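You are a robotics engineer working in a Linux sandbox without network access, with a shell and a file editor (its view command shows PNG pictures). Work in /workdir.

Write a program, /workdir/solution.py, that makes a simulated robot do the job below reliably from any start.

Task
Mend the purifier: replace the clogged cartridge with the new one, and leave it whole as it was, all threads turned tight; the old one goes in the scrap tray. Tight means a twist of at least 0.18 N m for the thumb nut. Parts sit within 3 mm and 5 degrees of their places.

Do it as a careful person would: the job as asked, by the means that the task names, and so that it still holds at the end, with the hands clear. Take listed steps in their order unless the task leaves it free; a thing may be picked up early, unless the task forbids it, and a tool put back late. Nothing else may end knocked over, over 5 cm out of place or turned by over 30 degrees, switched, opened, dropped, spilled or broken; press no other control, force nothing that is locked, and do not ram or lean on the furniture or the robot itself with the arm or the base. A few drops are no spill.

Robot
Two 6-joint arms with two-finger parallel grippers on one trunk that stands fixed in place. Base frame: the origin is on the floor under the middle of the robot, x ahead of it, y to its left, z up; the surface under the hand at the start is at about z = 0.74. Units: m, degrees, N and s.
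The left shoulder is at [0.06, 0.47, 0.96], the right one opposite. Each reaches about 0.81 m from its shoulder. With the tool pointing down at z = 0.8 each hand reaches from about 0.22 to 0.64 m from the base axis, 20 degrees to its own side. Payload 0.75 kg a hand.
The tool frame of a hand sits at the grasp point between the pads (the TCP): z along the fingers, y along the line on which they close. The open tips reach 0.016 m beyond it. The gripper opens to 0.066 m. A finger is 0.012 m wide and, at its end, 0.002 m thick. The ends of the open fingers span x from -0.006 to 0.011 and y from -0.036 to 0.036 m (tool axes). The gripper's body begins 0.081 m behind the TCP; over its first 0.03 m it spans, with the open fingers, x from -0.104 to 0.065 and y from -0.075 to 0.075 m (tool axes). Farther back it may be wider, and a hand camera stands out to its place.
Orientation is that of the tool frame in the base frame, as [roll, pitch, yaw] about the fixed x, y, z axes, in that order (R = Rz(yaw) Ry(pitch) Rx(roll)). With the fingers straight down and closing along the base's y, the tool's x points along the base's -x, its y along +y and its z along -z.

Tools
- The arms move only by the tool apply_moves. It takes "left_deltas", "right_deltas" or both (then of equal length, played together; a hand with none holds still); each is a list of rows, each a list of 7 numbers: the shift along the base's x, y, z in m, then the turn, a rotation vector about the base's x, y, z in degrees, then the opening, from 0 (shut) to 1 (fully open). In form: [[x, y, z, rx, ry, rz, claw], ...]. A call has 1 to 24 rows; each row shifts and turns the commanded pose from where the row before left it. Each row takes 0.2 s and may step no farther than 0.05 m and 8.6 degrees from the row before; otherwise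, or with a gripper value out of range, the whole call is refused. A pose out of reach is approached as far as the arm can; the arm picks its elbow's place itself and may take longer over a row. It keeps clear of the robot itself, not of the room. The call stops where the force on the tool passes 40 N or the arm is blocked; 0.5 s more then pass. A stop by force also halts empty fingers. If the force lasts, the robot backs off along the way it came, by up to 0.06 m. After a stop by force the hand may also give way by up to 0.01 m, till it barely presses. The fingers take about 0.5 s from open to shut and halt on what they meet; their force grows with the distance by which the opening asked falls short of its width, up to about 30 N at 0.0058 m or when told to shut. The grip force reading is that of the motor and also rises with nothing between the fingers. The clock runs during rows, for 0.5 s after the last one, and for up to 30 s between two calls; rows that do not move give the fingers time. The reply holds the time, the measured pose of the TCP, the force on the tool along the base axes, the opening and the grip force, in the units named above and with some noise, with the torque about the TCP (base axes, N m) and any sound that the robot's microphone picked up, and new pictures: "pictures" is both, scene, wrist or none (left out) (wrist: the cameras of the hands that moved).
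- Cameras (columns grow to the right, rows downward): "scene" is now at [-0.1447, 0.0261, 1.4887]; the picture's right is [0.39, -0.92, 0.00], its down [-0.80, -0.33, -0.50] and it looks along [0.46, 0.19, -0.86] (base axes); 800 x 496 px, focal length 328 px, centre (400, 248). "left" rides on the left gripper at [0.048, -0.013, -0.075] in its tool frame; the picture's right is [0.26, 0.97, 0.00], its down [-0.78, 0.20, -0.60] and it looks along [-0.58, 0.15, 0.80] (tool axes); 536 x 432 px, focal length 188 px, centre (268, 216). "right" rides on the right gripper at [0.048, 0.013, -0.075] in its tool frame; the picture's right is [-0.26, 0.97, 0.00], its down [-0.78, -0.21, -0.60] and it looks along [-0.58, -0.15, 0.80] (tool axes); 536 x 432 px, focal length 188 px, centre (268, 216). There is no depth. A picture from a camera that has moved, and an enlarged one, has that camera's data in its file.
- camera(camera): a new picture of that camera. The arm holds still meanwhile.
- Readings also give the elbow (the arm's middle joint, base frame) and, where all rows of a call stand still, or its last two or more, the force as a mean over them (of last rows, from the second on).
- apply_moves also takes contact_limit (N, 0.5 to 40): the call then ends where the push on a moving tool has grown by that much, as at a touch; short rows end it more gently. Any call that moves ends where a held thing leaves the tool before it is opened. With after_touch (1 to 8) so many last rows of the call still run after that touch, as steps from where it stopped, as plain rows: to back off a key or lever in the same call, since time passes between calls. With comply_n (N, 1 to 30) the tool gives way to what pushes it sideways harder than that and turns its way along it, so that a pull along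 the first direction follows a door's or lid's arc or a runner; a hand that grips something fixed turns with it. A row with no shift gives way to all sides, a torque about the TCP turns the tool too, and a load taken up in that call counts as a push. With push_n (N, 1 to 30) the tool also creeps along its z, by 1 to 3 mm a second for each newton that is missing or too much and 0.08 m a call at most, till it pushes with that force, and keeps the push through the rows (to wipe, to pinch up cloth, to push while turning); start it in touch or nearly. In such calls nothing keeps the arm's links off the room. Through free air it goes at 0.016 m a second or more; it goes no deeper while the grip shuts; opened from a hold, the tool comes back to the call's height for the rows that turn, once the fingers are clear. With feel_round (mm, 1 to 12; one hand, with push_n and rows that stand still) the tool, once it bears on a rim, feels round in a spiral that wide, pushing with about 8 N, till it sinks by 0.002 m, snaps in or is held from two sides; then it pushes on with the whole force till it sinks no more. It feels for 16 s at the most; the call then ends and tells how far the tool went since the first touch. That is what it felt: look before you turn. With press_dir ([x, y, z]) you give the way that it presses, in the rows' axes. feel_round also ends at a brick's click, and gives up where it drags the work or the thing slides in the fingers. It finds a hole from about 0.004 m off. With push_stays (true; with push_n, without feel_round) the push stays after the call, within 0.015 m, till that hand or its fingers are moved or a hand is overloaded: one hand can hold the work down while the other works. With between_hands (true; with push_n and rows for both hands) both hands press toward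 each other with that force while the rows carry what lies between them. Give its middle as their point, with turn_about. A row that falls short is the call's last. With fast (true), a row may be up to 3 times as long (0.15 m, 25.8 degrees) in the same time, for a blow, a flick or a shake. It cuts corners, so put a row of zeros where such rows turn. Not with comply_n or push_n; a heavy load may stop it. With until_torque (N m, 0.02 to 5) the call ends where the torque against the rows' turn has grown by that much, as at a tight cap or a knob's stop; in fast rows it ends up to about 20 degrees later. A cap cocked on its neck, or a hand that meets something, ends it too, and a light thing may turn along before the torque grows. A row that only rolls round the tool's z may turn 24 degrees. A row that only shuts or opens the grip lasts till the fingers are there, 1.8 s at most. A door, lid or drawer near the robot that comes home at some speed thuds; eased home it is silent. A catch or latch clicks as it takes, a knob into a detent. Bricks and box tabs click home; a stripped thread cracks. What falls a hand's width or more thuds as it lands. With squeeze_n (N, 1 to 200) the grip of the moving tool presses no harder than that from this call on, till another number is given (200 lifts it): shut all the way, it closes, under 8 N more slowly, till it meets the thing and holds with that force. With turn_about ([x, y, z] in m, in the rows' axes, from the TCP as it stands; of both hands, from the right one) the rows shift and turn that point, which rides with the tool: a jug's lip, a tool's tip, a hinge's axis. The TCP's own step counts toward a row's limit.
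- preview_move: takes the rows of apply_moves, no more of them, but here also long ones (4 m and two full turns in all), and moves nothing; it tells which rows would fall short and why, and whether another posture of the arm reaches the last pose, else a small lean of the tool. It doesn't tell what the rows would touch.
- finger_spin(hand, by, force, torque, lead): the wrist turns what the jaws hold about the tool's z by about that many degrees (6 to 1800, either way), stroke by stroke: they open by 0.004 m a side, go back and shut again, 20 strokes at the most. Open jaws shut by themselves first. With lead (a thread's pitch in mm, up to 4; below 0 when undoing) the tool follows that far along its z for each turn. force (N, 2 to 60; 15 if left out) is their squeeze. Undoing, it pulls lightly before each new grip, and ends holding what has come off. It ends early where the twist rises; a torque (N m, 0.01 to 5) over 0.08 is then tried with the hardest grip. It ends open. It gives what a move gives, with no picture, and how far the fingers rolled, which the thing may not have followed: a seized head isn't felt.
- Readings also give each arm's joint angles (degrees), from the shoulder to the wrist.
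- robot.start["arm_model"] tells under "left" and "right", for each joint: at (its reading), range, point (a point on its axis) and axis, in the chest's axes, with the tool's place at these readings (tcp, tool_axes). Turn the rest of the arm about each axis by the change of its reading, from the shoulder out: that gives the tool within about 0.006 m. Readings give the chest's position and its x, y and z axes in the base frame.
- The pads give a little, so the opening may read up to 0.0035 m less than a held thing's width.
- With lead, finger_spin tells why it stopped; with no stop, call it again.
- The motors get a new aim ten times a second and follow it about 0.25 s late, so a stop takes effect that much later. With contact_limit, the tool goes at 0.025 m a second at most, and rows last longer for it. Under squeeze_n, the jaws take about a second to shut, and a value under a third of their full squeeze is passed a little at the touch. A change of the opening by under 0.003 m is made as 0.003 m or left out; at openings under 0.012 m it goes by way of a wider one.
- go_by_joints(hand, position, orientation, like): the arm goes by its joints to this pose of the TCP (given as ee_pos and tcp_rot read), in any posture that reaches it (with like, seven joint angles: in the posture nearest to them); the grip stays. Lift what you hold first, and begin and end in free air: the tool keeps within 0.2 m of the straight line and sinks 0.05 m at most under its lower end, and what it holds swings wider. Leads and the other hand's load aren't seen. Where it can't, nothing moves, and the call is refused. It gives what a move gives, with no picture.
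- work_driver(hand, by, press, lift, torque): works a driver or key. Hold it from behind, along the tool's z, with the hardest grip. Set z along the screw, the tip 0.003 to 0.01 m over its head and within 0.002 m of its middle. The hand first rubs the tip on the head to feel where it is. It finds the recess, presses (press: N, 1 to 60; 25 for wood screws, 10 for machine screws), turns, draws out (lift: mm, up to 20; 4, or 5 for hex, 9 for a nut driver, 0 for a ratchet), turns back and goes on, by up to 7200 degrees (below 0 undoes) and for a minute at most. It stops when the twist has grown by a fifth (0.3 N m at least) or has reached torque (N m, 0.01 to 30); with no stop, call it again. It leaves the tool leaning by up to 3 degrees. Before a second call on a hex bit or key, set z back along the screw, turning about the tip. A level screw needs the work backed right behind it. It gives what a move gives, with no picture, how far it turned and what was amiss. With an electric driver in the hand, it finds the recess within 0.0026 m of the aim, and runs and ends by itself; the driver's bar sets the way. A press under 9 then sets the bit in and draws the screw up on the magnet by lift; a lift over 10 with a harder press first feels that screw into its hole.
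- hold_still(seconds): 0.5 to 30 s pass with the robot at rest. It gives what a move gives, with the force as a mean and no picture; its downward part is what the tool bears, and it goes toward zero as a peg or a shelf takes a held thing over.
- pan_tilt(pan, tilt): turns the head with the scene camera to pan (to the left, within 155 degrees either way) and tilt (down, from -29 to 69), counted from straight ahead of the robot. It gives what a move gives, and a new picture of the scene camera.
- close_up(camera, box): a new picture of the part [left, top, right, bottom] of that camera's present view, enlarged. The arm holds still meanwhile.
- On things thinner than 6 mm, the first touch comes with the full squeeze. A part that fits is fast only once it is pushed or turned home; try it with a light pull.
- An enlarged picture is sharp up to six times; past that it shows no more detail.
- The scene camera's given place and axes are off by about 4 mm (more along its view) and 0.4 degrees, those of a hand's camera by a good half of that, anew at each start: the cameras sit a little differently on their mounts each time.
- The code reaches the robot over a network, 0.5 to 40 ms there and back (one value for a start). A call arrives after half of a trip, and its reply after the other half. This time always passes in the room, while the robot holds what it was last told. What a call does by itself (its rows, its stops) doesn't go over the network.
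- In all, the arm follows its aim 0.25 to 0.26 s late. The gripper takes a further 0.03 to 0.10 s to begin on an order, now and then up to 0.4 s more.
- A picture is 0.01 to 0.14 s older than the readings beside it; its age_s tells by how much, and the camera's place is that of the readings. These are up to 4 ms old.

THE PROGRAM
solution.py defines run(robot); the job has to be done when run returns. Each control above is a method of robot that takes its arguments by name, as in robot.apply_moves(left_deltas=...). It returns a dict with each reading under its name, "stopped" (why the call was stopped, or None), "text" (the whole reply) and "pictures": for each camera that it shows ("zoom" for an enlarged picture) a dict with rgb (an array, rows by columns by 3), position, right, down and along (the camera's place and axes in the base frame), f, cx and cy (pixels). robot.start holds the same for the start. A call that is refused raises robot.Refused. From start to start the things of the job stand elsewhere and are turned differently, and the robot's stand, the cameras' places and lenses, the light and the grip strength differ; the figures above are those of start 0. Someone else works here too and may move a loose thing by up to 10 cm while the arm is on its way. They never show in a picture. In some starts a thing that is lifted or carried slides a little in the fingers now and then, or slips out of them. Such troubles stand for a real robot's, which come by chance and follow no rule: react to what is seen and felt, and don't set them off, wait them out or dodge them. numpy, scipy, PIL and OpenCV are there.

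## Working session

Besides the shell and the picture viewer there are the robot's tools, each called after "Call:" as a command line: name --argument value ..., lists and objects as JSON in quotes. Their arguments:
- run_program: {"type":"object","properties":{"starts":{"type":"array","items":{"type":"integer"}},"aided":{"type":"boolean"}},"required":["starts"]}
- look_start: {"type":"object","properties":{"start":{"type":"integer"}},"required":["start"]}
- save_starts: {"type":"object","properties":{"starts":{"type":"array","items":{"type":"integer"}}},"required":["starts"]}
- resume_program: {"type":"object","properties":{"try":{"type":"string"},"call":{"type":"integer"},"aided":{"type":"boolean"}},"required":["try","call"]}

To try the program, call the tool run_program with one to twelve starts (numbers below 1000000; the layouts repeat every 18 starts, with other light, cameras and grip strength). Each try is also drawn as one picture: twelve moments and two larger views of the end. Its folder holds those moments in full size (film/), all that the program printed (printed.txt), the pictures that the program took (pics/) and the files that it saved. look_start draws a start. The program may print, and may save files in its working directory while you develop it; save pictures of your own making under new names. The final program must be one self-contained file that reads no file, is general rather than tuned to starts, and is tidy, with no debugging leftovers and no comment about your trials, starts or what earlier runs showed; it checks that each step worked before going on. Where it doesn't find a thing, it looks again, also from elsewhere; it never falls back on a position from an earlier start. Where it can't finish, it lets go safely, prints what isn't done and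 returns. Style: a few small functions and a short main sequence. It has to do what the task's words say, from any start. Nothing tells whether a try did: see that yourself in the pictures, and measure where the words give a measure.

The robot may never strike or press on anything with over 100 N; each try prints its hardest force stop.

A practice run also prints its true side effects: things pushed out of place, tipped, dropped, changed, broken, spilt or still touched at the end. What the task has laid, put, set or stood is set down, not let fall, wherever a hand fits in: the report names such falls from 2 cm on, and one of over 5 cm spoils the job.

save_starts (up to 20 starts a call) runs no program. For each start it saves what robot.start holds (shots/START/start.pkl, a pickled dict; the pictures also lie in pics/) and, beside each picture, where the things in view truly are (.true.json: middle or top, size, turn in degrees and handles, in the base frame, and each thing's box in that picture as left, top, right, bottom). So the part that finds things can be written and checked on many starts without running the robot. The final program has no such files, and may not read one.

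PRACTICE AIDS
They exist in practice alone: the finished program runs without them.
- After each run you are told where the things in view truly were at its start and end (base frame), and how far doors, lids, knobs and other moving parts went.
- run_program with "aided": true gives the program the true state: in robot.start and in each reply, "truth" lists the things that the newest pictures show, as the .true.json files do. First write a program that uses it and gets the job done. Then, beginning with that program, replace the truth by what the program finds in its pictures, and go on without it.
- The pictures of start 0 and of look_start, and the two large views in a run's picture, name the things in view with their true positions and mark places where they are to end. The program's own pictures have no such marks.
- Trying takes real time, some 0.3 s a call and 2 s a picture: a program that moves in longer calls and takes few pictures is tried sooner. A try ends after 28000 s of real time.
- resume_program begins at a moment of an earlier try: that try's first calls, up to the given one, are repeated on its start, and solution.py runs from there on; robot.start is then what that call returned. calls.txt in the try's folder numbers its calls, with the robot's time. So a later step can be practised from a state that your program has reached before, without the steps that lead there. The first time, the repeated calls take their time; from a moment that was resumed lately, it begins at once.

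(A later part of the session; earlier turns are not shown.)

View /workdir/dev/last.png

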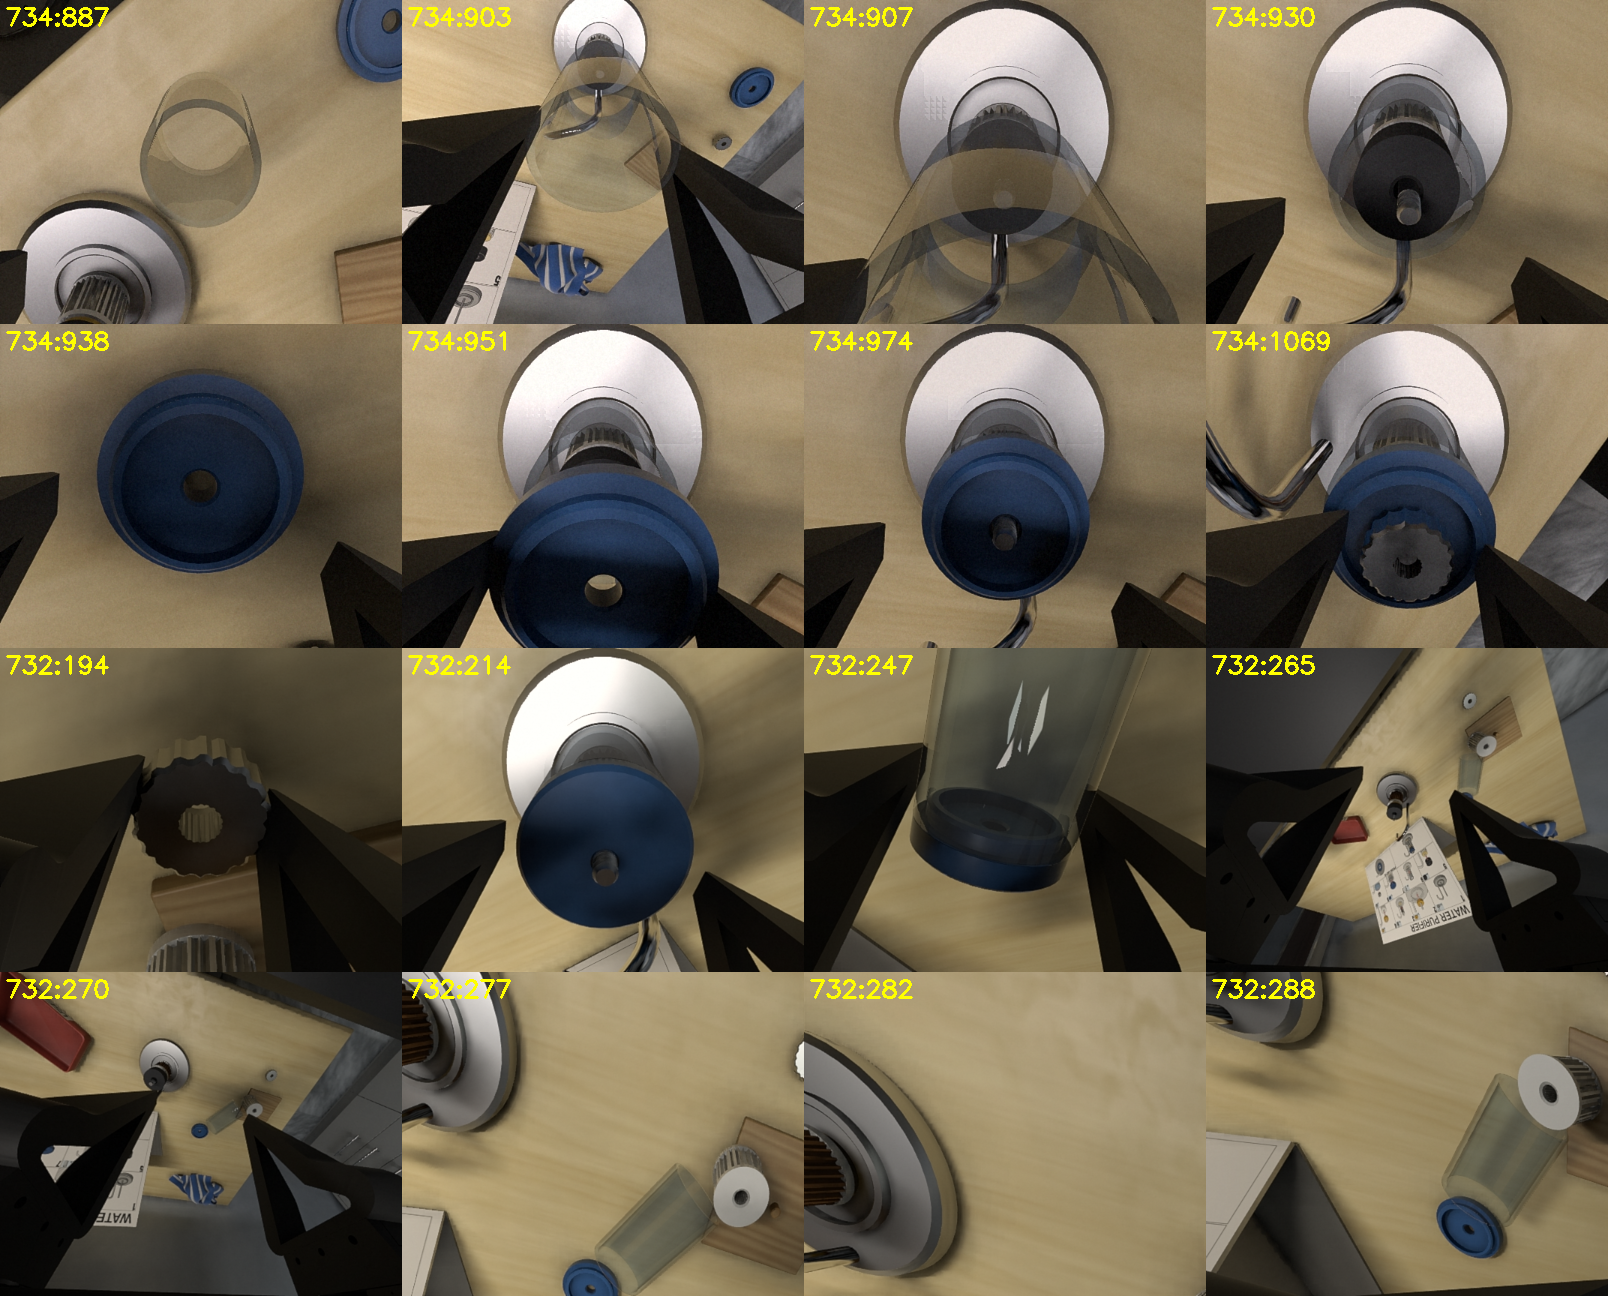

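```bash
cd /workdir; ls -l --time-style=full-iso solution.py; ls -ld --time-style=full-iso runs/* | tail -45; cmp solution.py runs/041_start737/solution.py && echo identical
```

```text
-rw-r--r-- 1 agent agent 74563 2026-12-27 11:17:16.771208515 +0000 solution.py
drwxr-xr-x 4 agent agent 4096 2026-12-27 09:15:26.762982498 +0000 runs/036_start505
drwxr-xr-x 4 agent agent 4096 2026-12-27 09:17:14.434985827 +0000 runs/036_start506
drwxr-xr-x 4 agent agent 4096 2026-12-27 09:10:33.362973426 +0000 runs/036_start507
drwxr-xr-x 4 agent agent 4096 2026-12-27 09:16:14.890983986 +0000 runs/036_start508
drwxr-xr-x 4 agent agent 4096 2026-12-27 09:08:40.254969929 +0000 runs/036_start509
drwxr-xr-x 4 agent agent 4096 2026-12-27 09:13:39.138979170 +0000 runs/036_start510
drwxr-xr-x 4 agent agent 4096 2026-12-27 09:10:27.610973248 +0000 runs/036_start511
drwxr-xr-x 4 agent agent 4096 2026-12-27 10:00:15.179065620 +0000 runs/037_start512
drwxr-xr-x 4 agent agent 4096 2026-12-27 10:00:14.463065598 +0000 runs/037_start513
drwxr-xr-x 4 agent agent 4096 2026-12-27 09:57:03.823059704 +0000 runs/037_start514
drwxr-xr-x 4 agent agent 4096 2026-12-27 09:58:55.667063162 +0000 runs/037_start515
drwxr-xr-x 4 agent agent 4096 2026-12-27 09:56:15.063058196 +0000 runs/037_start516
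drwxr-xr-x 4 agent agent 4096 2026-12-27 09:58:19.071062030 +0000 runs/037_start517
drwxr-xr-x 4 agent agent 4096 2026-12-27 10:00:59.231066982 +0000 runs/037_start620
drwxr-xr-x 4 agent agent 4096 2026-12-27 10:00:03.067065246 +0000 runs/037_start621
drwxr-xr-x 4 agent agent 4096 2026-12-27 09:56:43.495059075 +0000 runs/037_start622
drwxr-xr-x 4 agent agent 4096 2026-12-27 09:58:37.371062596 +0000 runs/037_start623
drwxr-xr-x 4 agent agent 4096 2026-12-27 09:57:03.379059690 +0000 runs/037_start624
drwxr-xr-x 4 agent agent 4096 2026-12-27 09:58:49.395062968 +0000 runs/037_start625
drwxr-xr-x 4 agent agent 4096 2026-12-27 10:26:53.755115046 +0000 runs/038_start40
drwxr-xr-x 4 agent agent 4096 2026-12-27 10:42:01.811143123 +0000 runs/038_start43
drwxr-xr-x 4 agent agent 4096 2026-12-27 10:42:04.227143197 +0000 runs/038_start46
drwxr-xr-x 4 agent agent 4096 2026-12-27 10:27:29.079116139 +0000 runs/038_start49
drwxr-xr-x 4 agent agent 4096 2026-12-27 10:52:18.771162198 +0000 runs/038_start513
drwxr-xr-x 4 agent agent 4096 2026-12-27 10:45:54.167150307 +0000 runs/038_start622
drwxr-xr-x 4 agent agent 4096 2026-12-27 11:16:20.975206790 +0000 runs/039_start43
drwxr-xr-x 4 agent agent 4096 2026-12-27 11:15:17.143204816 +0000 runs/039_start46
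drwxr-xr-x 4 agent agent 4096 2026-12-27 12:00:22.435288460 +0000 runs/040_start720
drwxr-xr-x 4 agent agent 4096 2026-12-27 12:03:57.331295105 +0000 runs/040_start721
drwxr-xr-x 4 agent agent 4096 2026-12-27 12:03:43.555294679 +0000 runs/040_start722
drwxr-xr-x 4 agent agent 4096 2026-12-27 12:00:23.475288493 +0000 runs/040_start723
drwxr-xr-x 4 agent agent 4096 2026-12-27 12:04:52.803296820 +0000 runs/040_start724
drwxr-xr-x 4 agent agent 4096 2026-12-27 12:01:34.491290688 +0000 runs/040_start725
drwxr-xr-x 4 agent agent 4096 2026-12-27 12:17:13.207319712 +0000 runs/040_start726
drwxr-xr-x 4 agent agent 4096 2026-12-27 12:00:34.007288818 +0000 runs/040_start727
drwxr-xr-x 4 agent agent 4096 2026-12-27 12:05:34.867298121 +0000 runs/040_start728
drwxr-xr-x 4 agent agent 4096 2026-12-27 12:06:09.603299195 +0000 runs/040_start729
drwxr-xr-x 4 agent agent 4096 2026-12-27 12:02:50.359293034 +0000 runs/040_start730
drwxr-xr-x 4 agent agent 4096 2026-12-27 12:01:49.963291167 +0000 runs/040_start731
drwxr-xr-x 4 agent agent 4096 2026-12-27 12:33:25.663349780 +0000 runs/041_start732
drwxr-xr-x 4 agent agent 4096 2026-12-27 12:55:28.879390692 +0000 runs/041_start733
drwxr-xr-x 4 agent agent 4096 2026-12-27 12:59:16.087397717 +0000 runs/041_start734
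drwxr-xr-x 4 agent agent 4096 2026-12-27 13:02:16.107403283 +0000 runs/041_start735
drwxr-xr-x 4 agent agent 4096 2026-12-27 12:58:39.439396584 +0000 runs/041_start736
drwxr-xr-x 4 agent agent 4096 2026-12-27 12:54:24.907388714 +0000 runs/041_start737
identical
```

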